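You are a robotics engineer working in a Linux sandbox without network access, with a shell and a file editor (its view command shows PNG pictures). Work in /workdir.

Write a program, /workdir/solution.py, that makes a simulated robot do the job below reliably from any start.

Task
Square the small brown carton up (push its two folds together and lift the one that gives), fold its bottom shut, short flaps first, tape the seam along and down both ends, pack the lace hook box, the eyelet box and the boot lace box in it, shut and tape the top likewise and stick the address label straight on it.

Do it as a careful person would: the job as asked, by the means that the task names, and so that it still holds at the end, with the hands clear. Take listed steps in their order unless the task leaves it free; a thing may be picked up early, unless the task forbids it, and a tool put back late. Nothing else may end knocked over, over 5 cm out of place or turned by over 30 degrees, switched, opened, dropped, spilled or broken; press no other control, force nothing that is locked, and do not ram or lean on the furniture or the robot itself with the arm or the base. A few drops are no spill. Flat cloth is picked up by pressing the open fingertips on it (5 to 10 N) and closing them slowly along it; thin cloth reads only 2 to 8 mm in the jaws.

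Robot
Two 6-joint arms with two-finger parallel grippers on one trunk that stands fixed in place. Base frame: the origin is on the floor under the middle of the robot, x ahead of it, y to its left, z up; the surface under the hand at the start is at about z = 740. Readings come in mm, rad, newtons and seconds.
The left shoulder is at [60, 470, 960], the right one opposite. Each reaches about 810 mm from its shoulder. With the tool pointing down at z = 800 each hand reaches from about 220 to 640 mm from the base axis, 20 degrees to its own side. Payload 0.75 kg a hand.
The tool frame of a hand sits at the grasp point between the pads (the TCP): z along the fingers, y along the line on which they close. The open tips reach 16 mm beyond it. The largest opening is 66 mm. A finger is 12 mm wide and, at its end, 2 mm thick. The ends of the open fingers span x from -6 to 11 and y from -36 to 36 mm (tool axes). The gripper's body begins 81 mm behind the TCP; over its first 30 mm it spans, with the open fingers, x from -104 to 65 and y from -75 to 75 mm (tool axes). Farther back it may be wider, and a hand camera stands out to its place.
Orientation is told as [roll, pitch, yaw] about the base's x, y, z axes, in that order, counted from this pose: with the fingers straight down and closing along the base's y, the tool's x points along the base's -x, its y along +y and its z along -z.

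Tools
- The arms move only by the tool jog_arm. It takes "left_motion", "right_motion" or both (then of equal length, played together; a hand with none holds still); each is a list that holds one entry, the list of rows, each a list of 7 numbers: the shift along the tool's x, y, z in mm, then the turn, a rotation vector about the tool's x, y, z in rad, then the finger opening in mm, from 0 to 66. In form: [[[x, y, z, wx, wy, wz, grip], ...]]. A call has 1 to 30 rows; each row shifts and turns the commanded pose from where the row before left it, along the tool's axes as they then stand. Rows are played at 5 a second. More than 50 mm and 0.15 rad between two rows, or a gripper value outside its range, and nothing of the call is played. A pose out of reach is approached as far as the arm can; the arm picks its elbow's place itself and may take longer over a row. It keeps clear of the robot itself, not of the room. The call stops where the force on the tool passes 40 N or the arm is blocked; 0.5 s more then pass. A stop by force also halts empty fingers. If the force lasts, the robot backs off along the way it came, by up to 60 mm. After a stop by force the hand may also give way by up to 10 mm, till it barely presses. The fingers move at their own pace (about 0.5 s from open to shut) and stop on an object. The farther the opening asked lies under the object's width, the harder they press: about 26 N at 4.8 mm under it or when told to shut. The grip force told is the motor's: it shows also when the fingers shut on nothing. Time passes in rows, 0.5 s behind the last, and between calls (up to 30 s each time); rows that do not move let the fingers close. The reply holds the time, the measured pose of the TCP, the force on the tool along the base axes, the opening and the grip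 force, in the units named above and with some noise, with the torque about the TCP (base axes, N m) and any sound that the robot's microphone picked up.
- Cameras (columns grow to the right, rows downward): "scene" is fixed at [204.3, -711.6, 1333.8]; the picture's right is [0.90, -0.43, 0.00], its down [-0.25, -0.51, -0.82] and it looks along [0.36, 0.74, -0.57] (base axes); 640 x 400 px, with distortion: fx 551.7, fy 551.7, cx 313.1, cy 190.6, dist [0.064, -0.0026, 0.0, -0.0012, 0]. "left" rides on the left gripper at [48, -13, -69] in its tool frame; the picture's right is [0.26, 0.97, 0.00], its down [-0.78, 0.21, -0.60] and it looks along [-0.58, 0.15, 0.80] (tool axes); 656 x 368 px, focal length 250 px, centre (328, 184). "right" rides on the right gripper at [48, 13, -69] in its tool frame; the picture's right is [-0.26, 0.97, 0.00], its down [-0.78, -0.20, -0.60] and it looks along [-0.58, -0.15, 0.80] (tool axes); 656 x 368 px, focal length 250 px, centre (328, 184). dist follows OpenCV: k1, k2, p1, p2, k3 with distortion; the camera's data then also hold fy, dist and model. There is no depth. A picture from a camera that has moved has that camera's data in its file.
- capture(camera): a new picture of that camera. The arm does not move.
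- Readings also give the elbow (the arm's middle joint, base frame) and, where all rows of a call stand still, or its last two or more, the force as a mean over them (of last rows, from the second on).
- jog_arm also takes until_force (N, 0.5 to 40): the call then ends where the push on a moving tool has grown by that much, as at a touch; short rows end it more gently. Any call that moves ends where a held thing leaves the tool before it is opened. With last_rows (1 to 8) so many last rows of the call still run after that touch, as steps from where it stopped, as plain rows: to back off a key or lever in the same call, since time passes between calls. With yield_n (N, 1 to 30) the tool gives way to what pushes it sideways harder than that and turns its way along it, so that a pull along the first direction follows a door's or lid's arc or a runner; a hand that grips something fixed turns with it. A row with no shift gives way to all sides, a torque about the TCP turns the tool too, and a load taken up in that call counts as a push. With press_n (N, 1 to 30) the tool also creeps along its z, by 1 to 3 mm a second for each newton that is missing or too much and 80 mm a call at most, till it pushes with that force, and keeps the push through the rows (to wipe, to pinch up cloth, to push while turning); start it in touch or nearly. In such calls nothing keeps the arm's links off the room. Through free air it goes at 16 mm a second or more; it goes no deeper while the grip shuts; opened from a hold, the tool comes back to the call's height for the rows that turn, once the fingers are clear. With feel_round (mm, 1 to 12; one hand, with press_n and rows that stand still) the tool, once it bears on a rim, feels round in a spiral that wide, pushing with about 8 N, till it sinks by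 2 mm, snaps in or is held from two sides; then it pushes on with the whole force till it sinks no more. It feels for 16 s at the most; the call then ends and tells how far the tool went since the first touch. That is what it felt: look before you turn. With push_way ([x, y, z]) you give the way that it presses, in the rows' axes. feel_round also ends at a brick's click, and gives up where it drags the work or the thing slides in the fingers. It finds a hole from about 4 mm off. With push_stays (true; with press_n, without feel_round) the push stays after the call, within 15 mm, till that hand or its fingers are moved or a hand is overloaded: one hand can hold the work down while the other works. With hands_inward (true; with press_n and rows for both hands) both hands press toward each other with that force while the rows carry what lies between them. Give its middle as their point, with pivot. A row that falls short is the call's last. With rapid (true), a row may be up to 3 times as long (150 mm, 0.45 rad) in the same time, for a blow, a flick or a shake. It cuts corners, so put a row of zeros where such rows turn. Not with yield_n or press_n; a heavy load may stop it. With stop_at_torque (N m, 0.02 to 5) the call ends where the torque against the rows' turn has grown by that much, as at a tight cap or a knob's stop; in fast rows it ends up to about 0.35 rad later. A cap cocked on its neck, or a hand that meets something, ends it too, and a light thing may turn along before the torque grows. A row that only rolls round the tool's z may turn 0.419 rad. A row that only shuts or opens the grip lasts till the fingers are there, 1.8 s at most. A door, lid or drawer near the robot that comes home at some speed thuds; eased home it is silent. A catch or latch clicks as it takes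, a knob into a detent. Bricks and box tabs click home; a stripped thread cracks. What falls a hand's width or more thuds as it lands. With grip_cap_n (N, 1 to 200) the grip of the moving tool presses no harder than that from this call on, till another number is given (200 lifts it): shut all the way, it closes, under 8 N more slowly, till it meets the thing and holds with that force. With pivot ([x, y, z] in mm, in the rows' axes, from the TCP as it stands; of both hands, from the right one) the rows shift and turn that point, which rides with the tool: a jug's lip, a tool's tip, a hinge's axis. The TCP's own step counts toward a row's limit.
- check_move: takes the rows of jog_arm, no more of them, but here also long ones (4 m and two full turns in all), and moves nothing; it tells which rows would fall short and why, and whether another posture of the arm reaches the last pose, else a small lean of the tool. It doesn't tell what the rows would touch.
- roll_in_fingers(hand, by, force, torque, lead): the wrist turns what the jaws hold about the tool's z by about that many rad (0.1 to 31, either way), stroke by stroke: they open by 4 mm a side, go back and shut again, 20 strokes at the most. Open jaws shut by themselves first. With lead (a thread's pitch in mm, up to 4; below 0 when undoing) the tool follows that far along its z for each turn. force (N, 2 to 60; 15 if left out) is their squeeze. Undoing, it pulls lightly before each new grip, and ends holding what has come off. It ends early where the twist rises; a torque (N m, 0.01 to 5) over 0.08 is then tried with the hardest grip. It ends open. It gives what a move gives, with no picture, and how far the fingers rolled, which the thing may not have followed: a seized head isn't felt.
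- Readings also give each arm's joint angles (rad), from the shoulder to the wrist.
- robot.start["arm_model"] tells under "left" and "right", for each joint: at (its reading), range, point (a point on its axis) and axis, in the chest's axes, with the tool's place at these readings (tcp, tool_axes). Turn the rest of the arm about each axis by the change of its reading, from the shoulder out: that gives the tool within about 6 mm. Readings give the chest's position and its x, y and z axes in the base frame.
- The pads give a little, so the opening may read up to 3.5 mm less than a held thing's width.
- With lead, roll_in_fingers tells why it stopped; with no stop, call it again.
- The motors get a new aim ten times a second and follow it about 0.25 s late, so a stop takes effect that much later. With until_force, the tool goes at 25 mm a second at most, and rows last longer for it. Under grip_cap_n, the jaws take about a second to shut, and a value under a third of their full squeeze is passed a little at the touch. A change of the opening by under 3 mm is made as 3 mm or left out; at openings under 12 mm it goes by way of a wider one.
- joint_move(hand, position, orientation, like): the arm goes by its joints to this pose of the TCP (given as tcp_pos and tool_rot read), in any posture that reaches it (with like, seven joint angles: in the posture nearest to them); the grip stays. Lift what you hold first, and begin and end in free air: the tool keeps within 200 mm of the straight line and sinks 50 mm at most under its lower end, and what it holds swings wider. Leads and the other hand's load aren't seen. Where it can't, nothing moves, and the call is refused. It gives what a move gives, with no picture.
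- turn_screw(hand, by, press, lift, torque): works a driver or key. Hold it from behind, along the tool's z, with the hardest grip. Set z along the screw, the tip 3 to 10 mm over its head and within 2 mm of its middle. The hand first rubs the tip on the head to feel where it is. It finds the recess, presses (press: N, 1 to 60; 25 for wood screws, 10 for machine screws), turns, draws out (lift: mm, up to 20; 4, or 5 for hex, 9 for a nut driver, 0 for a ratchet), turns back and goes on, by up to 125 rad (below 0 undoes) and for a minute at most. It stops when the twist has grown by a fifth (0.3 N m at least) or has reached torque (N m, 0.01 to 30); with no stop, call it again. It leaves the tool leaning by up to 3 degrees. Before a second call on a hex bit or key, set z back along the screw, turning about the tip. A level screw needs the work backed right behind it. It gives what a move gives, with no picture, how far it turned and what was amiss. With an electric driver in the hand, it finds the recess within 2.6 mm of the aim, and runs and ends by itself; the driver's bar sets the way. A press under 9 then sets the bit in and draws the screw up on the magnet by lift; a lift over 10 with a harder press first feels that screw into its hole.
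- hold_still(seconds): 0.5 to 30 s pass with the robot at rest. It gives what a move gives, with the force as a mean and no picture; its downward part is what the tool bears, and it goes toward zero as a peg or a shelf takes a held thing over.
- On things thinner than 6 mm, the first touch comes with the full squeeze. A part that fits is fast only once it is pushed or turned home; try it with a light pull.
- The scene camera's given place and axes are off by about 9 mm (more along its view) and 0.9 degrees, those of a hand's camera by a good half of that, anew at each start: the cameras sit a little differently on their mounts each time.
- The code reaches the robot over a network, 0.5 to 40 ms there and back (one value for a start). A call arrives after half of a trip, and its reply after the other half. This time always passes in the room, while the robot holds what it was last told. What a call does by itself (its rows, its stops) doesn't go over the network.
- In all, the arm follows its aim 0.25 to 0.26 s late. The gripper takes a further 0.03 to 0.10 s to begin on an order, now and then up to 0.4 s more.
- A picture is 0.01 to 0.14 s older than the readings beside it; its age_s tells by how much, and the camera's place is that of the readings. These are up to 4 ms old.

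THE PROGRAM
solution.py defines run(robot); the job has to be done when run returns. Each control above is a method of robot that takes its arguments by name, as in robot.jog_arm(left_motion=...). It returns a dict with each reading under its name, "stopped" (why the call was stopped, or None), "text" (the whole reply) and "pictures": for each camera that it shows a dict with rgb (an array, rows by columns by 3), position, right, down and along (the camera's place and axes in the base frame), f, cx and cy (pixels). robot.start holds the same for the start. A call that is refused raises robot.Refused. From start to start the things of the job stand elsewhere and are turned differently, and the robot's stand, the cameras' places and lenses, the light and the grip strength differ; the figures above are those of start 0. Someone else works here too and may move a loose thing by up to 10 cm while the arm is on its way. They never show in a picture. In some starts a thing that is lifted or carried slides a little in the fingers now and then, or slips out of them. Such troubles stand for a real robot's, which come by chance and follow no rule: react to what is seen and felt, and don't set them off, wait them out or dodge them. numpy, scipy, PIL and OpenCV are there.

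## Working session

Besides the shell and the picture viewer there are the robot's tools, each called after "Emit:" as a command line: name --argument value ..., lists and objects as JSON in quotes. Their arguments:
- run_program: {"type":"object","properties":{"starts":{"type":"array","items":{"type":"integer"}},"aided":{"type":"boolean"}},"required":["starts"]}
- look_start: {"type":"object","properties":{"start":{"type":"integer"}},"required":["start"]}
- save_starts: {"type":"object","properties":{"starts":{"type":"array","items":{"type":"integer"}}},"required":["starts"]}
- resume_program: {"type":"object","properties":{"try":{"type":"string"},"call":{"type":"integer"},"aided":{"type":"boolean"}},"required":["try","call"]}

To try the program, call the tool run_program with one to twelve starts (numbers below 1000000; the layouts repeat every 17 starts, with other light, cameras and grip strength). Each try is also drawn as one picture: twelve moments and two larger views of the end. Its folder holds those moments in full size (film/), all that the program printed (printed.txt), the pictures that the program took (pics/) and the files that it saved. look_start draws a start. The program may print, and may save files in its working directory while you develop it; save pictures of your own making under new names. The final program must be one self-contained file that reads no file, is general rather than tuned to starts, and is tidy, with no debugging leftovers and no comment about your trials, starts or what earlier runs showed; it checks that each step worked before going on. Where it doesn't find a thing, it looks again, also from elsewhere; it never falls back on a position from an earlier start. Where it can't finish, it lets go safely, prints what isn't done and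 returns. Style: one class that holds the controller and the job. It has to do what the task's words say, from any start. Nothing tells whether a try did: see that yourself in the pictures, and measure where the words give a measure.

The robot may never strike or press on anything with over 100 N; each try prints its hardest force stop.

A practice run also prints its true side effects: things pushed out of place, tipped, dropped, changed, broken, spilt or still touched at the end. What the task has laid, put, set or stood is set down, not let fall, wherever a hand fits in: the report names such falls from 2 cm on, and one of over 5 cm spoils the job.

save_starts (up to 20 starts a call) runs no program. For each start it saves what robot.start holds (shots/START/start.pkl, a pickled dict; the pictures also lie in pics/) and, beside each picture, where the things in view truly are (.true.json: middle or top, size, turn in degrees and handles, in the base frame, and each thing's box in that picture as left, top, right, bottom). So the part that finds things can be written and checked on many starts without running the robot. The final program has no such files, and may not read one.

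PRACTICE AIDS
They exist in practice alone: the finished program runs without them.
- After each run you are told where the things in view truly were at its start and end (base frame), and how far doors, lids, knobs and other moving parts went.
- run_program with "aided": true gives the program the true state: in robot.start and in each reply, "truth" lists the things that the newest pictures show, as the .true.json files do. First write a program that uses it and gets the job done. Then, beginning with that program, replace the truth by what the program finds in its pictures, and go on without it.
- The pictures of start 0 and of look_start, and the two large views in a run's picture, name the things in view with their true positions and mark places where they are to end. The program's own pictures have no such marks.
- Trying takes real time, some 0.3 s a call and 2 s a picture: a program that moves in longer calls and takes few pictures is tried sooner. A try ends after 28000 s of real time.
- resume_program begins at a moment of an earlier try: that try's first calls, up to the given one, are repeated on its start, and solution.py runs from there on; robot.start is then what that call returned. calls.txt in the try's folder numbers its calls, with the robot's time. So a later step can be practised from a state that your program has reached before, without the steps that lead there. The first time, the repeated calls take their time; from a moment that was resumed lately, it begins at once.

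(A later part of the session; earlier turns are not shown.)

```bash
cd /workdir && cat src/70_pack.py src/90_run.py; cat dev/harness.py dev/j3.py dev/e50.py dev/b.sh
```

```text
    # -------------------------------------------------------------------------------------------------- packing

    def grasp_of(self, name, heading, dip, beyond, depth):
        """The tool's pose in a box's own axes, for a grasp across its width and this far beyond its middle."""
        return level(heading) * beyond + Z * (GOODS[name][1][2] - depth), pointing(heading, dip)

    def picking_way(self, name, *grasp):
        pose = absolute(self.place_of(name), self.grasp_of(name, *grasp))
        return [shifted(pose, 15 * Z - 80 * pose[1][:, 2]), shifted(pose, 25 * Z), pose]

    def pick(self, hand, name, grasps):
        """Lift one of the goods with the best of these grasps."""
        _, over, grasp = self.reach_for(hand, name, partial(self.picking_way, name), grasps, 66)
        self.move(**{hand: over})
        self.settle(hand)
        self.move(8, **{hand: grasp})
        self.settle(hand)
        if not -6 < self.fingers(hand, 0) - GOODS[name][1][1] < 3:
            raise RuntimeError(f'the fingers missed the {name}')
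        self.take_up(hand, name, relative(self.place_of(name), grasp))
        self.nudge(hand, 70 * Z, 15)

    def packing_grasps(self, name):
        return [(heading, *STOWAGE[name].grasp, -4) for heading in (0, 180)]

    def fitting(self, hand, name, grasps, enough):
        """Those of the grasps for which the hand has this much room."""
        return [grasp for grasp in grasps if self.choose(
            hand, [(None, self.picking_way(name, *grasp))], (name, *SIDE), 66, enough).room >= enough]

    def passing_place(self, name):
        """A free place on the board or the table that both hands reach, and the left hand's grasps that fit it."""
        middle, axes = self.place_of('board')
        spots = [(*(middle + axes[:, 1] * off)[:2], bearing(axes[:, 0]), TABLE + BOARD[2]) for off in (-85, 85, 0)]
        spots += sorted(product(range(260, 560, 20), range(-100, 120, 20), (0, -30, 30, -60, 60), [TABLE]),
                        key=lambda spot: abs(spot[1] + 20) + abs(spot[2]) / 2 + abs(spot[0] - 300) / 8)
        for enough in (9, 4, 0):
            grasps = self.fitting('left', name, PASSING_GRASPS, enough)
            for at in np.array(spots, float) if grasps else []:
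                with self.supposing(name, at):
                    below = ['board'] if at[3] > TABLE else []
                    if (self.leeway(self.things[name].shape(at), name, *below) > 2 * enough
                            and self.fitting('right', name, self.packing_grasps(name), enough + 4)
                            and self.fitting('left', name, grasps, enough)):
                        return at, self.fitting('left', name, grasps, enough)
        raise RuntimeError(f'there is no place to pass the {name} on')

    def lay_down(self, hand, at):
        """Set the box in the hand down at this place and let go of it."""
        rest = absolute((np.r_[at[:2], at[3]], yawed(at[2])), self.arm[hand].grasp)
        self.prepare(hand, [(None, [shifted(rest, 70 * Z), shifted(rest, 20 * Z)])])
        self.set_down(hand, rest)
        self.put_down(hand).at = at
        self.fingers(hand, 66)
        self.nudge(hand, 90 * Z)

    def pass_on(self, name):
        """With the left hand, put one of the goods down where the right hand can take it."""
        at, grasps = self.passing_place(name)
        self.pick('left', name, grasps)
        self.lay_down('left', at)
        self.park('left')

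    def pack(self, name):
        """Set one of the goods in the carton; it leans outward on the way, so that the hand clears the flaps."""
        carton, stow, (_, width, height) = self.things['carton'], STOWAGE[name], GOODS[name][1]
        self.inspect('carton', 'right', dip=65)
        if not self.fitting('right', name, self.packing_grasps(name), 6):
            self.pass_on(name)
        self.pick('right', name, self.packing_grasps(name))
        grasp = self.arm['right'].grasp
        ahead = bearing(grasp[1][:, 2])

        def pose(side, share, z, lean=0):
            axes = turn(lean * level(carton.at[2] + 90)) @ yawed(carton.at[2] + 90 * side - ahead)
            middle = np.r_[self.by_carton(stow.along * share, stow.across * side * (share + 1) / 2)[:2], z + height / 2]
            return absolute((middle - axes[:, 2] * height / 2, axes), grasp)

        def way(side):
            floor = carton.rim - stow.depth
            return [pose(side, 0.3, carton.rim + FLAP + 25), pose(side, 0.3, carton.rim + 25),
                    pose(side, 1, max(floor + 14, carton.rim - 35), stow.lean), pose(side, 1, floor + 3, stow.lean)]

        over, mouth, inside, rest = way(self.prepare('right', ((side, way(side)) for side in (1, -1)), ['carton', 'table']))
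        self.settle('right')
        self.move(15, right=mouth)
        self.move(10, right=inside)
        self.settle('right')
        self.move(5, right=rest)
        thing = self.put_down('right')
        thing.at = np.r_[self.by_carton(stow.along, stow.across)[:2], carton.at[2] + 90, carton.rim - stow.depth]
        self.fingers('right', width + 10)
        for station in (inside, mouth, over):
            self.move(12, right=station)
        self.check_packed(name)

    def check_packed(self, name):
        """See the box in the carton, or else that it lies nowhere outside."""
        thing, carton = self.things[name], self.things['carton']
        views = [self.peek('right', self.by_carton(0, 0, -60), carton.at[2], 85, 300)]
        if self.share(views, thing.colours, thing.shape(self.measure(views, thing, thing.at)[0])) < 0.4:
            thing.at[3] = TABLE
            with suppress(RuntimeError):
                self.find(name, self.overview('right'), 'right')
            if np.linalg.norm(thing.at[:2] - carton.at[:2]) > LONG:
                raise RuntimeError(f'the {name} is not in the carton')
        del self.things[name]

    # ------------------------------------------------------------------------------------------------ labelling

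    def label_grasp(self, heading, dip, roll):
        """The tool's pose in the label's axes: aslant on the end that overhangs the feeder, jaws above each other."""
        inset = 13 + 3 * self.retries
        return tip_at(np.array([inset - LABEL[0] / 2, -22 * np.sign(heading), 0]), pointing(heading, dip, roll))

    def label_way(self, *grasp):
        place, pose = self.place_of('label'), self.label_grasp(*grasp)
        back = -40 * level(grasp[0])
        return [absolute(place, shifted(pose, off)) for off in (back + 60 * Z, back, 0, [-15, 0, 15], [-50, 0, 60])]

    def on_top(self, end, pose, along=0, up=0):
        """A pose that is told in the axes of a label in the middle of the carton's top, pointing to this end."""
        axes = yawed(self.things['carton'].at[2] + end)
        return absolute((self.by_carton(0, 0, CARD + up) + axes @ [along, -6, 0], axes), pose)

    def dabbing(self, end, along, across, up, heading, dip):
        return self.on_top(end, tip_at(np.array([along, across, up]), pointing(heading, dip), FINGERTIP + 5 * X))

    def fetch_label(self):
        """Draw the label off its feeder, with the hand and grasp that have most room there and on the carton."""
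        plans = []
        for hand, end in (('left', 180), ('right', 0)):
            for grasp in LABEL_GRASPS:
                laying = [self.on_top(end, self.label_grasp(*grasp), *at) for at in ((16, 115), (0, 9))]
                room = min(self.choose(hand, [(None, self.label_way(*grasp))], ('label', *SIDE), 30).room,
                           self.choose(hand, [(None, laying)], ('carton', *SIDE), 10).room)
                plans.append((min(room, 12), -len(plans), hand, end, grasp))
        _, _, hand, end, grasp = max(plans)
        self.things['label'].spread = 12, 12, 8, 6
        _, before, at, loose, clear = self.reach_for(hand, 'label', self.label_way, [grasp], 30)
        self.move(**{hand: before})
        self.settle(hand)
        self.move(8, **{hand: at})
        self.settle(hand)
        self.fingers(hand, 0)
        self.label_hold = hand, end, self.label_grasp(*grasp)
        self.move(5, **{hand: loose})
        self.move(8, **{hand: clear})
        with suppress(RuntimeError):
            for _ in range(3):
                self.nudge(hand, 30 * Z, 15)

    def lay_label(self, hand, end, held):
        """Lay the label on the top, and have the other hand press it before letting go."""
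        hanging = (dots([brick((-50, -38, -80), (57, 38, 0))]) - held[0]) @ held[1]
        self.arm[hand].spheres = np.c_[hanging, np.full(len(hanging), 3)]
        self.prepare(hand, [(None, [self.on_top(end, held, 16, 115)])])
        self.arm[hand].spheres = np.zeros((0, 4))
        self.settle(hand)
        for along, up in ((16, 75), (16, 60), (8, 40), (2, 20), (0, 9)):
            self.move(5, **{hand: self.on_top(end, held, along, up)})
        helper = other(hand)
        self.dab(helper, end, 12, 16, self.face_label(helper, end, [(12, 16)]))
        self.fingers(hand, 10)
        self.label_hold, self.label_laid = None, True
        self.nudge(hand, -42 * unit(self.aim(hand)[1][:, 2] * [1, 1, 0]), 3)
        self.nudge(helper, 15 * Z, 5)
        for side in SIDE:
            self.withdraw(side)
            self.park(side)

    def stick_label(self):
        """Stick the label on the carton's top and press it down all over, as far as that is still to do."""
        if not self.label_laid:
            if not self.label_hold:
                self.fetch_label()
            self.lay_label(*self.label_hold)
        spots = list(product((20, 0, -20), (-16, 6, 28)))
        stance = self.face_label('right', 0, spots)
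        for along, across in spots:
            self.move(8, right=self.dabbing(0, along, across, 14, *stance))
            self.dab('right', 0, along, across, stance)
        self.nudge('right', 15 * Z, 5)
        self.withdraw('right')
        self.check_label()

    def check_label(self):
        """See that the label lies straight on the carton's top."""
        carton = self.things['carton']
        carton.colours = 'card', 'amber', 'white'
        views = self.inspect('carton', 'right', dip=70, distance=300)
        middle = self.by_carton(0, 0, CARD)
        self.label_laid = self.recognise('label', views, (*middle[:2], carton.at[2], middle[2]))
        if not self.label_laid:
            raise RuntimeError('the label is not on the carton')
        if abs(wrap(self.things['label'].at[2] - carton.at[2], 180)) > 10:
            print('The label sticks askew.')

    def face_label(self, hand, end, spots):
        """Bring the open fingers over the label; gives the heading and dip in which they reach these spots on it."""
        stances = product((end + 90, end + 70) if hand == 'right' else (-90, -110, -125), (60, 50, 40, 35))
        ways = ((stance, [self.dabbing(end, *spots[0], 60, *stance)] + [self.dabbing(end, *at, 0, *stance) for at in spots])
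                for stance in stances)
        return self.prepare(hand, ways, ['carton'], 56)

    def dab(self, hand, end, along, across, stance):
        self.move(8, **{hand: self.dabbing(end, along, across, 3, *stance)})
        self.move(4, 3, **{hand: (*self.dabbing(end, along, across, 0, *stance), -14 * Z)})


def run(robot):
    CartonPacker(robot).work()


# ======================================================================== dev harness
import sys, pickle, time, traceback, marshal, types, glob, os, json
np.set_printoptions(precision=1, suppress=True, linewidth=220)
class Spy:
    def __init__(y, robot, s): y.r = robot; y.s = s
    def __getattr__(y, k): return getattr(y.r, k)
    def capture(y, camera):
        y.got = r = y.r.capture(camera=camera); y.s.n += 1; y.s.take(r); return r
class Dev(CartonPacker):
    def __init__(s, robot):
        s.n = 0; s.T = {}; s.shots = []; s.trace = []; s.out = open('log.txt', 'w', buffering=1); s.t0 = time.time()
        super().__init__(Spy(robot, s)); s.take(robot.start)
    def log(s, *a): print(f"[{s.n} {s.reply['time']:.0f}s]", *a, file=s.out)
    def take(s, r):
        s.fresh = {t['name'].replace('small brown carton ', ''): t for t in r.get('truth', [])}; s.T.update(s.fresh)
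    def call(s, control, **k):
        s.n += 1
        r = super().call(control, **k); s.take(r)
        ex = [x for x in r['text'].split('\n') if not x.startswith(('left_', 'right_', 'chest', 'time', 'right joints', 'left joints', 'stops so far', 'Stops so far'))]
        if ex and control != 'capture': s.log('  !!', control, [x[:200] for x in ex], np.array(r['left_force']), np.array(r['right_force']))
        return r
    def snap(s, camera):
        v = super().snap(camera); r = s.reply; v.index = len(s.shots)
        s.shots.append(dict(n=s.n, cam=camera, reply={k: x for k, x in r.items() if k not in ('pictures', 'truth')}, T=dict(s.T), fresh=list(s.fresh),
            nominal=s.nominal, pic={k: x for k, x in s.robot.got['pictures'][camera].items() if k != 'rgb'}, mount=dict(s.mount), off={h: s.arm[h].offset for h in SIDE},
            things={k: t.at.copy() for k, t in s.things.items()}, stage=getattr(s, 'stage', '')))
        return v
    def name_of(s, thing): return next((k for k, t in s.things.items() if t is thing), str(thing.colours))
    def measure(s, views, thing, guess):
        at, sup = super().measure(views, thing, guess)
        s.log('  measure', s.name_of(thing), [v.index for v in views], 'from', np.array(guess), 'to', at, f'sup {sup:.2f} sh {s.share(views, thing.colours, thing.shape(at)):.2f}', s.true_of(thing)); return at, sup
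    def true_of(s, thing):
        k = {'card': 'small brown carton', 'blue': 'lace hook box', 'yellow': 'eyelet box', 'green': 'boot lace box', 'white': 'address label', 'red': 'red tape gun'}[thing.colours[0]]
        if s.name_of(thing) == 'board': k = 'goods board'
        t = s.T.get(k)
        if not t: return ''
        if k == 'small brown carton' and 'left wall' in s.T:
            W = s.T['left wall']['now']; fl = {k.replace(' flap', '').replace(' bottom', 'B').replace(' top', 'T'): round(v['now']) for k, v in s.T.items() if 'flap' in k and abs(v['now']) > 2}
            c = np.array(t['centre'], float)
            if c[2] > 770:
                sg = 1 if c[2] > 830 else -1; u = level(t['yaw']); v = np.cross(Z, u) * sg; c = c + v * 1.75 + blend(u, v, W) * 70
            return f"TRUE {c} {t['yaw']} tilt {t['tilt']} W {W} {fl}"
        return f"TRUE {t['centre']} {t['yaw']} tilt {t['tilt']}"
    def align(s, views, colours, shape, guess, *a):
        at, sup = super().align(views, colours, shape, guess, *a)
        if len(guess) < 3: s.log('  align', [v.index for v in views], at, f'sup {sup:.2f}', s.T.get('red tape gun', {}).get('centre'))
        return at, sup
    def calibrate(s, views):
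        sup = super().calibrate(views); s.log('calibrate', f'{sup:.2f}', s.things['carton'].at, s.true_of(s.things['carton']), {h: np.degrees(a.offset) for h, a in s.arm.items()}, s.mount); return sup
    def choose(s, hand, options, *a, **k):
        t = time.time(); seen = []; b = super().choose(hand, ((seen.append(o) or o) for o in options), *a, **k)
        if sys._getframe(1).f_code.co_name == 'prepare' and b.room < 5: s.log('  WHY', [why(s, hand, p, *a[:2]) for c, p in seen[:8]])
        if sys._getframe(1).f_code.co_name == 'prepare' and (b.room < 5 or getattr(b, 'choice', 0) is not None): s.log('  choose', hand, getattr(b, 'choice', None), f'room {b.room:.0f}', np.degrees(getattr(b, 'start', 0)).round(), f'{time.time() - t:.1f}s')
        return b
    def follow(s, paths, pushes=None):
        try:
            super().follow(paths, pushes)
            if getattr(s, 'watch', 0) and s.arm['right'].held and s.arm['right'].push.any(): s.snap('scene')
        finally:
            for h in paths:
                a = s.arm[h]; s.trace.append(dict(h=h, n=s.n, who=sys._getframe(1).f_code.co_name, cmd=inverse(h, [a.command], np.sign(a.goal[4]))[0], q=s.read_joints(h), sense=a.sense, push=a.push, held=bool(a.loads), F=s.reply[h + '_force'], adrift=a.adrift, rows=len(paths[h]), last=np.diff(np.array(paths[h])[-3:], axis=0)))
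            f = sys._getframe(1)
            while f.f_code.co_name in ('play', 'move', 'nudge', 'follow', 'roll', 'press_on', 'fold_both', 'dab'): f = f.f_back
            if f.f_code.co_name not in ('sweep', 'withdraw'):
                out = ''
                for h in SIDE:
                    a = s.arm[h]
                    if h in paths or a.push.any():
                        p, R = s.pose(h); out += f" {h[0].upper()} tip{(p + R @ a.tip).round(1)} m{s.miss(h)} F{np.array(s.reply[h + '_force']).round()}" + (f" w{s.width(h)} g{s.reply[h + '_grasp_force']}" if abs(s.width(h) - a.grip) > 0.5 else '')
                if s.arm['right'].held and s.arm['right'].held[0] == 'tape gun' and 'red tape gun' in s.fresh and type(s) is Dev and 'carton' in s.things: out += s.roller()
                c = s.things.get('carton'); tr = s.true_of(c) if c else ''
                s.log(f'   .{f.f_code.co_name}:{f.f_lineno}', out.replace('[ ', '[').replace('  ', ' ').replace('. ', ' ').replace('.]', ']'), tr if tr != getattr(s, 'tr', '') else ''); s.tr = tr
    def wait(s, seconds):
        r = super().wait(seconds)
        if seconds > 1: s.log('   .wait', r['left_width'], r['right_width'], r['right_grasp_force'], s.true_of(s.things['carton']))
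        return r
    def roller(s):
        g = s.T['red tape gun']; c = np.array(g['centre'], float); d = np.array(g['handles'][0]) - c; G0 = s.pose('right')[1] @ s.arm['right'].grasp[1].T
        def f(w):
            G = turn(w) @ G0; y = np.radians(g['yaw'])
            return np.r_[(G @ [-93.4, -17.5, 0] - d) / .5, (np.degrees(np.arccos(np.clip(G[2, 2], -1, 1))) - g['tilt']) / .3, (G[1, 0] * np.cos(y) - G[0, 0] * np.sin(y)) / (.005 * np.hypot(G[0, 0], G[1, 0]) + 1e-3)]
        w = least_squares(f, np.zeros(3)).x; G = turn(w) @ G0; t = s.T['small brown carton']; u = level(t['yaw']); v = np.cross(Z, u) * (1 if t['centre'][2] > 830 else -1)
        m = np.array(t['centre'], float) + v * 1.75 + blend(u, v, s.T['left wall']['now']) * 70 + Z * 53.5; far = u * np.sign(u @ level(s.things['carton'].at[2])); B = np.c_[far, np.cross(Z, far), Z]
        return f" ROLLER{(c + G @ GUN_ROLLER - m) @ B} turned{w @ G0} axle{np.degrees(G[:, 2] @ B)[[0, 2]]}"
    def err(s, h, tag=''):
        s.log('  ', tag, h, 'at', s.pose(h)[0], 'miss', s.miss(h), 'F', np.array(s.reply[h + '_force']), 'w', s.width(h))
    def save(s, name):
        import copy
        d = {k: v for k, v in s.__dict__.items() if k not in ('robot', 'reply', 'trace', 'shots', 'out', 't0', 'res')}
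        d['things'] = {k: (t.colours, t.at, {a: b for a, b in vars(t).items() if a not in ('colours', 'at', 'shape', 'bulk')}, pack_fn(t.shape), pack_fn(t.bulk)) for k, t in s.things.items()}
        d['arm'] = {h: Record(**{**vars(a), 'held': a.held and (a.held[0], Record(**{**vars(a.held[1]), 'shape': pack_fn(a.held[1].shape), 'bulk': pack_fn(a.held[1].bulk)}))}) for h, a in s.arm.items()}
        pickle.dump(d, open(name + '.pkl', 'wb')); s.log('SAVED', name, 'call', s.n)
    def load(s, path):
        d = pickle.load(open(path, 'rb')); T = dict(s.T)
        d['things'] = {k: Record(colours=c, at=at, shape=unpack_fn(a), bulk=unpack_fn(b), **rest) for k, (c, at, rest, a, b) in d['things'].items()}
        for a in d['arm'].values():
            if a.held: a.held[1].shape, a.held[1].bulk = unpack_fn(a.held[1].shape), unpack_fn(a.held[1].bulk)
        s.__dict__.update(d); s.T.update(T)
        for t in [*s.things.values(), *(a.held[1] for a in s.arm.values() if a.held)]: t.least = getattr(t, 'least', -np.inf)
    def dump(s): pickle.dump(s.shots, open('shots.pkl', 'wb')); pickle.dump(s.trace, open('trace.pkl', 'wb'))
def pack_fn(f):
    if f is None: return None
    return f.__closure__[0].cell_contents if f.__closure__ else f.__name__
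def unpack_fn(x): return None if x is None else globals()[x] if isinstance(x, str) else resting(x)
def run(robot):
    s = Dev(robot)
    try: job(s)
    except Exception: s.log('EXC', traceback.format_exc()[-1500:]); print('EXC', traceback.format_exc()[-120:])
    finally: s.log('END real', round(time.time() - s.t0)); s.dump()
def why(s,hand,poses,ignore=(),opening=None):
    way=poses[:1]+[p for a,b in zip(poses,poses[1:]) for p in between(a,b)]; ob=s.obstacles(ignore); out=[]
    names=['table','base','mast','leaflet','wall']['table' in ignore:]+[n for n,t in s.things.items() if n not in ignore for _ in (t.bulk or t.shape)(t.at)]
    for bend in (1,-1):
        q=inverse(hand,way,bend)
        if not np.isfinite(q).all(): return 'far@%d/%d'%(np.isnan(q).any(1).argmax(),len(q))
        P,r=s.spheres(hand,q,s.arm[hand].grip if opening is None else opening); T={}
        for k,n in enumerate(names):
            g=gaps(P[:,2:],[b[k:k+1] for b in ob.boxes])-r[2:]; T[f'{n}#{k}/s{g.min(0).argmin()+2}']=g.min(1)
        for h,(p,pr) in ob.arms.items():
            if h!=hand: T['arm']=(np.linalg.norm(P[:,:,None]-p[:,None],axis=3)-r[:,None]-pr).min((1,2))
        d=np.linalg.norm(P[:,10:,None]-P[:,None,:7],axis=3)-r[10:,None]-r[:7]; T[f'self/s{d.min((0,2)).argmin()+10}']=d.min((1,2))
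        m=np.minimum(q-JOINT_LOW,JOINT_HIGH-q); T[f'joint{m.min(0).argmin()}']=300*m.min(1)-8; st=np.linalg.norm(P[:,9]-shoulder(hand),axis=1); T['near']=st-125; T['far']=2*(602-st); T['straight']=200*np.abs(q[:,4])-25
        k=min(T,key=lambda k:T[k].min()); out.append((T[k].min(),f'{k}@{T[k].argmin()}/{len(q)}'))
    return max(out)[1]
STOP = os.environ.get('X', None) or open('/workdir/tmp/stop').read().strip()
NAMES = 'survey room square stand short crease1 shift1 tape1 turn shift2 pack0 pack1 pack2 crease2 tape2 label'.split()
def steps(s): return [(n, f) for n, (_, f) in zip(NAMES, s.steps())]
def key(r): return '%.1f_%.0f_%.0f' % (r['time'], r['left_tcp_pos'][0] * 10, r['right_tcp_pos'][1] * 10)
def job(s):
    S = steps(s); names = [n for n, _ in S]; first = 0
    if s.robot.start['time'] > 1:
        f = min(glob.glob('/workdir/tmp/ck/*.pkl'), key=lambda f: np.abs(np.array(os.path.basename(f).split('_')[:3], float) - np.array(key(s.robot.start).split('_'), float)) @ [1, 1, 1] - os.path.getmtime(f) * 1e-7)
        s.load(f); first = names.index(f[:-4].split('_')[-1]) + 1; s.log('LOADED', f)
    for name, fn in S[first:]:
        def step():
            s.stage = name; s.log('=====', name)
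            try: fn()
            except Exception as e:
                s.log("TROUBLE", name, e if isinstance(e, RuntimeError) else repr(e) + traceback.format_exc()[-300:], '@' + '>'.join(f.name for f in traceback.extract_tb(e.__traceback__)[1:6] if f.name not in ('follow', 'play'))); s.dump(); raise
        if not s.attempt(name, step): s.log('GAVE UP', name); break
        s.wait(0.5); s.save('/workdir/tmp/ck/' + key(s.reply) + '_' + name); s.dump()
        if name == STOP: break
def carton_frame(s):
    s.snap('scene'); T=s.T; f=np.array(T['small brown carton']['centre'],float)
    return {k:np.array(T[k]['centre']) for k in ('small brown carton','back wall','left wall','right wall','inside top') if k in s.fresh}, T['small brown carton']['yaw'],T['small brown carton']['tilt']
def turn_over(self):
    s=self
    spot = self.free_spot((*self.things['carton'].at[:2], TURNED_YAW), upright_carton, self.turning_ways)
    pose = {hand: partial(self.clamping, hand, spot, self.prepare(hand, ways, ['carton'], opening)) for hand, opening, ways in self.turning_ways(spot)}
    def both(*where): return {hand: pose[hand](*where) for hand in SIDE}
    self.move(**both(0, 0, 25)); self.settle(*SIDE); self.move(8, **both(0, 0, 1)); self.move(8, 4, **both(0, 0, 0, 18)); self.move(5, **both(0, 22, 0, 18))
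    s.log('CF',carton_frame(s))
    for parts in np.linspace(0, 1, 46)[1:].reshape(9, 5):
        self.play(**{hand: [pose[hand](t, 22, 0, 18) for t in parts] for hand in SIDE}); s.log('CF',parts[-1],carton_frame(s))
    self.move(4, **both(1, -1, 0, 18)); s.log('CF',carton_frame(s))
    self.move(4, 3, **both(1, -1)); s.log('CF',carton_frame(s))
CartonPacker.turn_over=turn_over
#!/bin/bash
# build a dev solution: src + harness + job file
cd /workdir; cat src/[1-8]*.py dev/harness.py "$@" > solution.py; python3 -c "import ast;ast.parse(open('solution.py').read())"
```

```bash
cd /workdir && ls runs | tail -15; grep -v measure runs/092_start124/log.txt | cut -c1-330 | head -60
```

```text
090_start116
090_start117
091_start119
091_start123
091_start124
091_start125
091_start126
091_start127
091_start128
091_start129
091_start130
091_start131
091_start132
091_start134
092_start124
[341 696s] LOADED /workdir/tmp/ck/696.5_3760_-6056_tape1.pkl
[341 696s] ===== turn
[341 696s]   choose right 30 room 12 [  6.  50.  75.  61. 113.  77.] 0.0s
[342 703s]   choose left 0 room 10 [ 72.  34. 105.  28. -42. -18.] 0.0s
[346 709s]    .turn_over:2066  L tip[313 -96.2 845.1] m[-1.1 0.4 -0.9] F[-3 10 6] R tip[430.9 -256.2 845.4] m[-0.8 0.7 -0.6] F[-13 -2  6] w56.6 g0.2 
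[347 710s]    .turn_over:2066  L tip[327.5 -115.1 843.8] m[-0.8 0.9 -2.2] F[-5 13 6] R tip[417 -236.8 845.6] m[-0.5 0.7 -0.4] F[15 2 -8] w56.6 g0.0 
[348 712s]    .turn_over:2066  L tip[329.4 -117  846 ] m[0.5 -0.2 -0 ] F[-13 24  7] R tip[415.7 -234.8 846.1] m[-1.2 1.9 0.1] F[20 -7 -8] w56.6 g0.0 TRUE [ 375.9 -178.7  862. ] -144.0 tilt 90 W 87.7 {'leftB': 93, 'frontB': 90, 'backB': 90, 'rightB': 94}
[349 713s]    .turn_over:2066  L tip[329.3 -118.2 866.9] m[0.5 -1.4 -1.1] F[-3 -6 -12] R tip[415.6 -235.7 867.8] m[-1.3 1 -0.2] F[20 -6 -8] w56.6 g0.0 TRUE [ 375.9 -179.7  882. ] -144.0 tilt 90 W 87.7 {'leftB': 93, 'frontB': 90, 'backB': 90, 'rightB': 94}
[350 713s] CF ({'small brown carton': array([ 336., -120.,  883.]), 'back wall': array([ 416., -239.,  884.]), 'left wall': array([ 458., -119.,  882.]), 'right wall': array([ 294., -240.,  884.])}, -144.0, 90)
[351 715s]    .turn_over:2069  L tip[335 -117.4 897.3] m[-0.8 -2.2 0.3] F[-1 -4 -10] R tip[410.8 -241.8 896.1] m[-1.3 0.8 -0.9] F[18 -7 -8] w56.6 g0.1 TRUE [ 372.4 -185.5  914. ] -150.0 tilt 91 W 87.7 {'leftB': 93, 'frontB': 90, 'backB': 90, 'rightB': 94}
[352 715s] CF 0.11111111111111112 ({'small brown carton': array([ 339., -122.,  914.]), 'back wall': array([ 407., -248.,  910.]), 'left wall': array([ 456., -137.,  946.]), 'right wall': array([ 290., -233.,  878.])}, -150.0, 91)
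[353 716s]    .turn_over:2069  L tip[340 -116.3 908.2] m[-2.4 -1.9 -1.6] F[-2 1 -9] R tip[406.8 -246  909.5] m[-0.8 1.7 -0.3] F[17 -6 -7] w56.6 g0.3 TRUE [ 367.8 -188.2  924. ] -155.0 tilt 90 W 87.7 {'leftB': 93, 'frontB': 90, 'backB': 90, 'rightB': 94}
[354 716s] CF 0.22222222222222224 ({'small brown carton': array([ 340., -122.,  924.]), 'back wall': array([ 398., -254.,  920.]), 'left wall': array([ 440., -154.,  987.]), 'right wall': array([ 298., -222.,  857.])}, -155.0, 90)
[355 718s]    .turn_over:2069  L tip[344.4 -117.4 905.4] m[-3.8 -2.8 0.8] F[-12 20  5] R tip[404.6 -250.3 905 ] m[0.6 1.5 0.3] F[7 -8 4] w56.6 g0.2 TRUE [ 361.7 -193.7  920. ] -161.0 tilt 92 W 87.7 {'leftB': 93, 'frontB': 90, 'backB': 90, 'rightB': 93}
[356 718s] CF 0.33333333333333337 ({'small brown carton': array([ 341., -125.,  920.]), 'back wall': array([ 393., -258.,  911.]), 'left wall': array([ 416., -175., 1003.]), 'right wall': array([ 319., -209.,  827.])}, -161.0, 92)
[357 719s]    .turn_over:2069  L tip[348.8 -117.8 882.5] m[-3.8 -2.3 0.1] F[-13 20  4] R tip[402.8 -253.9 881.1] m[1  1.2 -1.2] F[1 -8 5] w56.8 g1.2 TRUE [ 346.4 -197.7  894. ] -175.0 tilt 93 W 87.7 {'leftB': 92, 'frontB': 90, 'backB': 90, 'rightB': 93}
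[358 719s] CF 0.4444444444444445 ({'small brown carton': array([ 343., -126.,  894.]), 'back wall': array([ 390., -261.,  882.]), 'left wall': array([ 386., -192.,  988.])}, -175.0, 93)
[359 721s]    .turn_over:2069  L tip[352.3 -119.5 872.8] m[-2.9 -2.3 -3 ] F[-4  8 -11] R tip[402.8 -256.6 876.8] m[1.4 1.2 0.9] F[2 -5 -7] w56.7 g0.8 TRUE [315.  -62.8 880. ] 27.0 tilt 92 W 87.7 {'leftB': 92, 'frontB': 90, 'backB': 90, 'rightB': 93}
[360 721s] CF 0.5555555555555556 ({'small brown carton': array([ 345., -128.,  880.]), 'back wall': array([ 390., -264.,  871.]), 'left wall': array([ 352., -204.,  976.])}, 27.0, 92)
[361 723s]    .turn_over:2069  L tip[355.7 -120.2 882.6] m[-0.4 -0.7 -3.3] F[-4 10 -10] R tip[403.5 -259.3 887.1] m[0.7 0.8 1.2] F[0 -7 -4] w56.7 g0.9 TRUE [324.9 -60.1 886. ] 21.0 tilt 92 W 87.7 {'leftB': 92, 'frontB': 90, 'backB': 90, 'rightB': 93}
[362 723s] CF 0.6666666666666667 ({'small brown carton': array([ 348., -128.,  886.]), 'back wall': array([ 393., -264.,  876.]), 'left wall': array([ 323., -215.,  969.])}, 21.0, 92)
[363 724s]    .turn_over:2069  L tip[356.3 -122.4 880.2] m[0.8 -0 -0.9] F[-9 20 4] R tip[405.3 -261.6 881.9] m[-0.4 0.3 0.9] F[-8 -10  6] w56.8 g1.0 TRUE [326.9 -62.1 880. ] 21.0 tilt 94 W 87.7 {'leftB': 92, 'frontB': 90, 'backB': 90, 'rightB': 93}
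[364 724s] CF 0.7777777777777778 ({'small brown carton': array([ 350., -130.,  880.]), 'back wall': array([ 398., -264.,  867.]), 'left wall': array([ 302., -225.,  940.])}, 21.0, 94)
[365 726s]    .turn_over:2069  L tip[357.1 -124.9 862.7] m[3.4 0.8 0.9] F[-8 21 5] R tip[408.9 -263.2 861.1] m[-0.8 -0 -0.7] F[-7 -12  6] w56.8 g0.9 TRUE [327.9 -63.1 862. ] 21.0 tilt 96 W 87.7 {'leftB': 92, 'frontB': 90, 'backB': 90, 'rightB': 93}
[366 726s] CF 0.888888888888889 ({'small brown carton': array([ 351., -131.,  862.]), 'back wall': array([ 393., -267.,  843.]), 'left wall': array([ 298., -227.,  917.])}, 21.0, 96)
[367 728s]    .turn_over:2069  L tip[344.1 -137.5 851 ] m[0 0 0] F[1 -6 -5] R tip[416.7 -266.3 837.9] m[0 0 0] F[10 -1 -4] w56.6 g0.4 TRUE [314.6 -76.9 849. ] 23.0 tilt 92 W 87.7 {'leftB': 92, 'frontB': 90, 'backB': 90, 'rightB': 93}
[368 730s]    .fingers:493  R tip[417.7 -266.1 843.3] m[1 0.2 5.3] F[6 0 -7] TRUE [ 381.8 -204.8  792. ] 25.0 tilt 90 W 87.7 {'leftB': 91, 'frontB': 90, 'backB': 90, 'rightB': 93}
[377 747s]    .fingers:493  R tip[188.2 -602.7 1034.1] m[-0.6 -0.1 -2 ] F[4 -1 3] 
[388 771s] ===== turn
[388 771s]   choose right 30 room 12 [ -1.  43.  90.  61. 106.  71.] 0.0s
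[389 776s]   choose left 0 room 12 [ 65.  37. 100.  -1. -37.   0.] 0.0s
[393 783s]    .turn_over:2066  L tip[333.6 -115.1 845.3] m[-2.9 -1.7 -0.7] F[-6 9 7] R tip[419.4 -292.8 844.9] m[-1.2 0.6 -1.1] F[-10 -0  5] TRUE [ 381.8 -204.8  792. ] 25.0 tilt 90 W 87.7 {'leftB': 91, 'frontB': 90, 'backB': 90, 'rightB': 91}
[394 784s]    .settle:478  L tip[338.3 -113.5 846.5] m[1.8 -0.1 0.5] F[2 -3 4] R tip[420.1 -292.9 845 ] m[-0.5 0.5 -1 ] F[-12  1  4] 
[395 784s]    .settle:478  L tip[337.1 -112  842.6] m[0.7 1.4 -3.4] F[4 -9 -8] 
[396 785s]    .settle:478  L tip[336.7 -112.5 845.5] m[0.2 0.9 -0.5] F[2 -3 -7] 
[397 786s]    .turn_over:2066  L tip[345.7 -134.2 846.9] m[-0.9 0.9 0.9] F[-5 13 6] R tip[411 -272.6 847 ] m[0.5 -0.9 1 ] F[12 -1 -8] 
[398 788s]    .turn_over:2066  L tip[345.6 -137.4 849.7] m[-1.4 -1.4 3.7] F[-10 20  4] R tip[409.2 -267.9 847.1] m[-0.9 2.9 1.1] F[15 -8 -7] TRUE [ 382.  -204.2  794. ] 26.0 tilt 91 W 87.7 {'leftB': 91, 'frontB': 90, 'backB': 90, 'rightB': 91, 'frontT': 4, 'backT': 2}
[399 789s]    .turn_over:2066  L tip[345.1 -138.6 874.6] m[-2 -2.6 6.6] F[ 1 -4 -10] R tip[409.1 -268  868.4] m[-0.9 2.8 0.4] F[17 -9 -10] TRUE [ 380.  -204.2  818. ] 26.0 tilt 92 W 87.7 {'leftB': 91, 'frontB': 90, 'backB': 90, 'rightB': 91, 'frontT': 4, 'backT': 4}
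[400 789s] CF ({'small brown carton': array([ 346., -141.,  818.]), 'back wall': array([ 414., -268.,  814.]), 'left wall': array([ 288., -249.,  817.]), 'right wall': array([ 471., -160.,  815.])}, 26.0, 92)
[401 791s]    .turn_over:2069  L tip[349.2 -135.9 901.8] m[-2.7 -2  4.8] F[2 -5 -9] R tip[404.8 -269.4 897.2] m[-0.3 3.2 0.2] F[15 -6 -9] TRUE [346.9 -63.1 849. ] 21.0 tilt 91 W 87.7 {'leftB': 91, 'frontB': 90, 'backB': 90, 'rightB': 91, 'frontT': 4, 'backT': 3}
[402 791s] CF 0.11111111111111112 ({'small brown carton': array([ 370., -131.,  849.]), 'back wall': array([ 427., -263.,  847.]), 'left wall': array([ 309., -231.,  814.]), 'right wall': array([ 488., -163.,  882.])}, 21.0, 91)
[403 792s]    .turn_over:2069  L tip[352.6 -135.7 913.1] m[-3.8 -3.3 3.4] F[-5 7 -8] R tip[401.1 -272.2 910.2] m[0.5 1.8 0.5] F[14 -7 -8] TRUE [374.9 -57.3 870. ] 16.0 tilt 91 W 87.7 {'leftB': 91, 'frontB': 90, 'backB': 90, 'rightB': 91, 'frontT': 4}
[404 792s] CF 0.22222222222222224 ({'small brown carton': array([ 392., -127.,  870.]), 'back wall': array([ 439., -263.,  870.]), 'left wall': array([ 340., -217.,  805.]), 'right wall': array([ 491., -172.,  935.])}, 16.0, 91)
[405 794s]    .turn_over:2069  L tip[355.3 -134.4 909 ] m[-4.4 -3  4.3] F[-12 19  4] R tip[398.7 -273.1 904.7] m[1.4 1.7 0 ] F[7 -6 3] TRUE [385.4 -57.8 870. ] 14.0 tilt 90 W 87.7 {'leftB': 91, 'frontB': 90, 'backB': 90, 'rightB': 91, 'frontT': 4}
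[406 794s] CF 0.33333333333333337 ({'small brown carton': array([ 400., -128.,  870.]), 'back wall': array([ 437., -267.,  875.]), 'left wall': array([ 349., -215.,  800.]), 'right wall': array([ 488., -181.,  945.])}, 14.0, 90)
[407 795s]    .turn_over:2069  L tip[356.1 -134.8 888.5] m[-5.4 -3.8 6.2] F[-12 19  4] R tip[398 -274.5 883.9] m[2.6 0.6 1.5] F[-4 -5 5] TRUE [401.3 -56.9 861. ] 10.0 tilt 90 W 87.7 {'leftB': 91, 'frontB': 90, 'backB': 90, 'rightB': 91, 'frontT': 4}
[408 795s] CF 0.4444444444444445 ({'small brown carton': array([ 411., -128.,  861.]), 'back wall': array([ 440., -269.,  865.]), 'left wall': array([ 374., -208.,  776.]), 'right wall': array([ 477., -189.,  951.])}, 10.0, 90)
[409 797s]    .turn_over:2069  L tip[359.9 -133.8 880.4] m[-1.7 -2.8 4.5] F[ 5 -6 -10] R tip[397.2 -276.4 877.7] m[1.8 -1.4 1.8] F[1 -9 -7] TRUE [408.3 -60.9 858. ] 10.0 tilt 88 W 87.7 {'leftB': 91, 'frontB': 90, 'backB': 90, 'rightB': 91, 'frontT': 5}
[410 797s] CF 0.5555555555555556 ({'small brown carton': array([ 418., -132.,  858.]), 'back wall': array([ 436., -274.,  867.]), 'left wall': array([ 384., -211.,  771.]), 'right wall': array([ 470., -196.,  955.])}, 10.0, 88)
[411 799s]    .turn_over:2069  L tip[358.8 -132.7 887.1] m[-1 -1.3 1.2] F[ 7 -6 -10] R tip[399 -274.9 887.1] m[1.8 -0.1 1.2] F[-0 -9 -4] TRUE [427.1 -58.4 886. ] -1.0 tilt 91 W 87.7 {'leftB': 91, 'frontB': 90, 'backB': 90, 'rightB': 91, 'frontT': 5}
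[412 799s] CF 0.6666666666666667 ({'small brown carton': array([ 423., -130.,  886.]), 'back wall': array([ 439., -272.,  890.]), 'left wall': array([ 422., -201.,  786.]), 'right wall': array([ 440., -201.,  989.])}, -1.0, 91)
[413 800s]    .turn_over:2069  L tip[357.9 -133.4 885.9] m[1.5 -1  4.9] F[0 6 -0] R tip[402.8 -275  882.5] m[2.3 -1  1.5] F[-6 -11  5] TRUE [ 457.7 -191.7  901. ] -147.0 tilt 95 W 87.7 {'leftB': 91, 'frontB': 90, 'backB': 90, 'rightB': 91, 'frontT': 5}
[414 800s] CF 0.7777777777777778 ({'small brown carton': array([ 421., -130.,  901.]), 'back wall': array([ 438., -273.,  894.]), 'left wall': array([ 446., -191.,  798.]), 'right wall': array([ 414., -212.,  998.])}, -147.0, 95)
[415 802s]    .turn_over:2069  L tip[354.8 -134.3 868.6] m[2.8 -0.4 6.8] F[-0 7 4] R tip[405.6 -273.9 863 ] m[0.6 -1.2 1.2] F[-7 -12  5] TRUE [ 442.  -198.2  903. ] -153.0 tilt 99 W 87.7 {'leftB': 91, 'frontB': 90, 'backB': 90, 'rightB': 91, 'frontT': 6}
[416 802s] CF 0.888888888888889 ({'small brown carton': array([ 412., -133.,  903.]), 'back wall': array([ 435., -273.,  884.]), 'left wall': array([ 469., -180.,  805.]), 'right wall': array([ 379., -226.,  982.])}, -153.0, 99)
[417 803s]    .turn_over:2069  L tip[343.8 -141.9 844.8] m[-3.3 -6 14.3] F[-10 20  8] R tip[411.6 -270  829.5] m[1.6 0.8 -1 ] F[-4 -10  4] TRUE [ 449.8 -175.5  859. ] -136.0 tilt 93 W 87.7 {'leftB': 91, 'frontB': 90, 'backB': 90, 'rightB': 91, 'leftT': 2, 'frontT': 5}
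[418 803s] CF 1.0 ({'small brown carton': array([ 403., -122.,  859.]), 'back wall': array([ 457., -255.,  856.]), 'left wall': array([ 441., -178.,  757.]), 'right wall': array([ 419., -200.,  958.])}, -136.0, 93)
[419 805s]    .turn_over:2070  L tip[344.8 -145  837.2] m[-2.3 -9 29.7] F[-16 28 17] R tip[413.8 -270.4 813.6] m[3.8 0.4 6.1] F[-0 -11 12] w55.4 g0.0 TRUE [ 473.7 -120.1  844. ] -87.0 tilt 92 W 87.7 {'leftB': 91, 'frontB': 90, 'backB': 90, 'rightB': 91, 'frontT': 8, 'backT': 4}
[420 805s] CF ({'small brown carton': array([ 402., -121.,  844.]), 'back wall': array([ 463., -251.,  844.]), 'left wall': array([ 433., -182.,  742.]), 'right wall': array([ 433., -191.,  946.])}, -87.0, 92)
[421 806s]    .turn_over:2071  L tip[346 -140  814.8] m[-1.2 -4  7.3] F[-0 0 4] R tip[411.2 -271.9 807.4] m[1.2 -1.1 -0.1] F[-6 -1 5] TRUE [472.6 -94.4 844. ] -66.0 tilt 92 W 87.7 {'leftB': 91, 'frontB': 90, 'backB': 90, 'rightB': 91}
```

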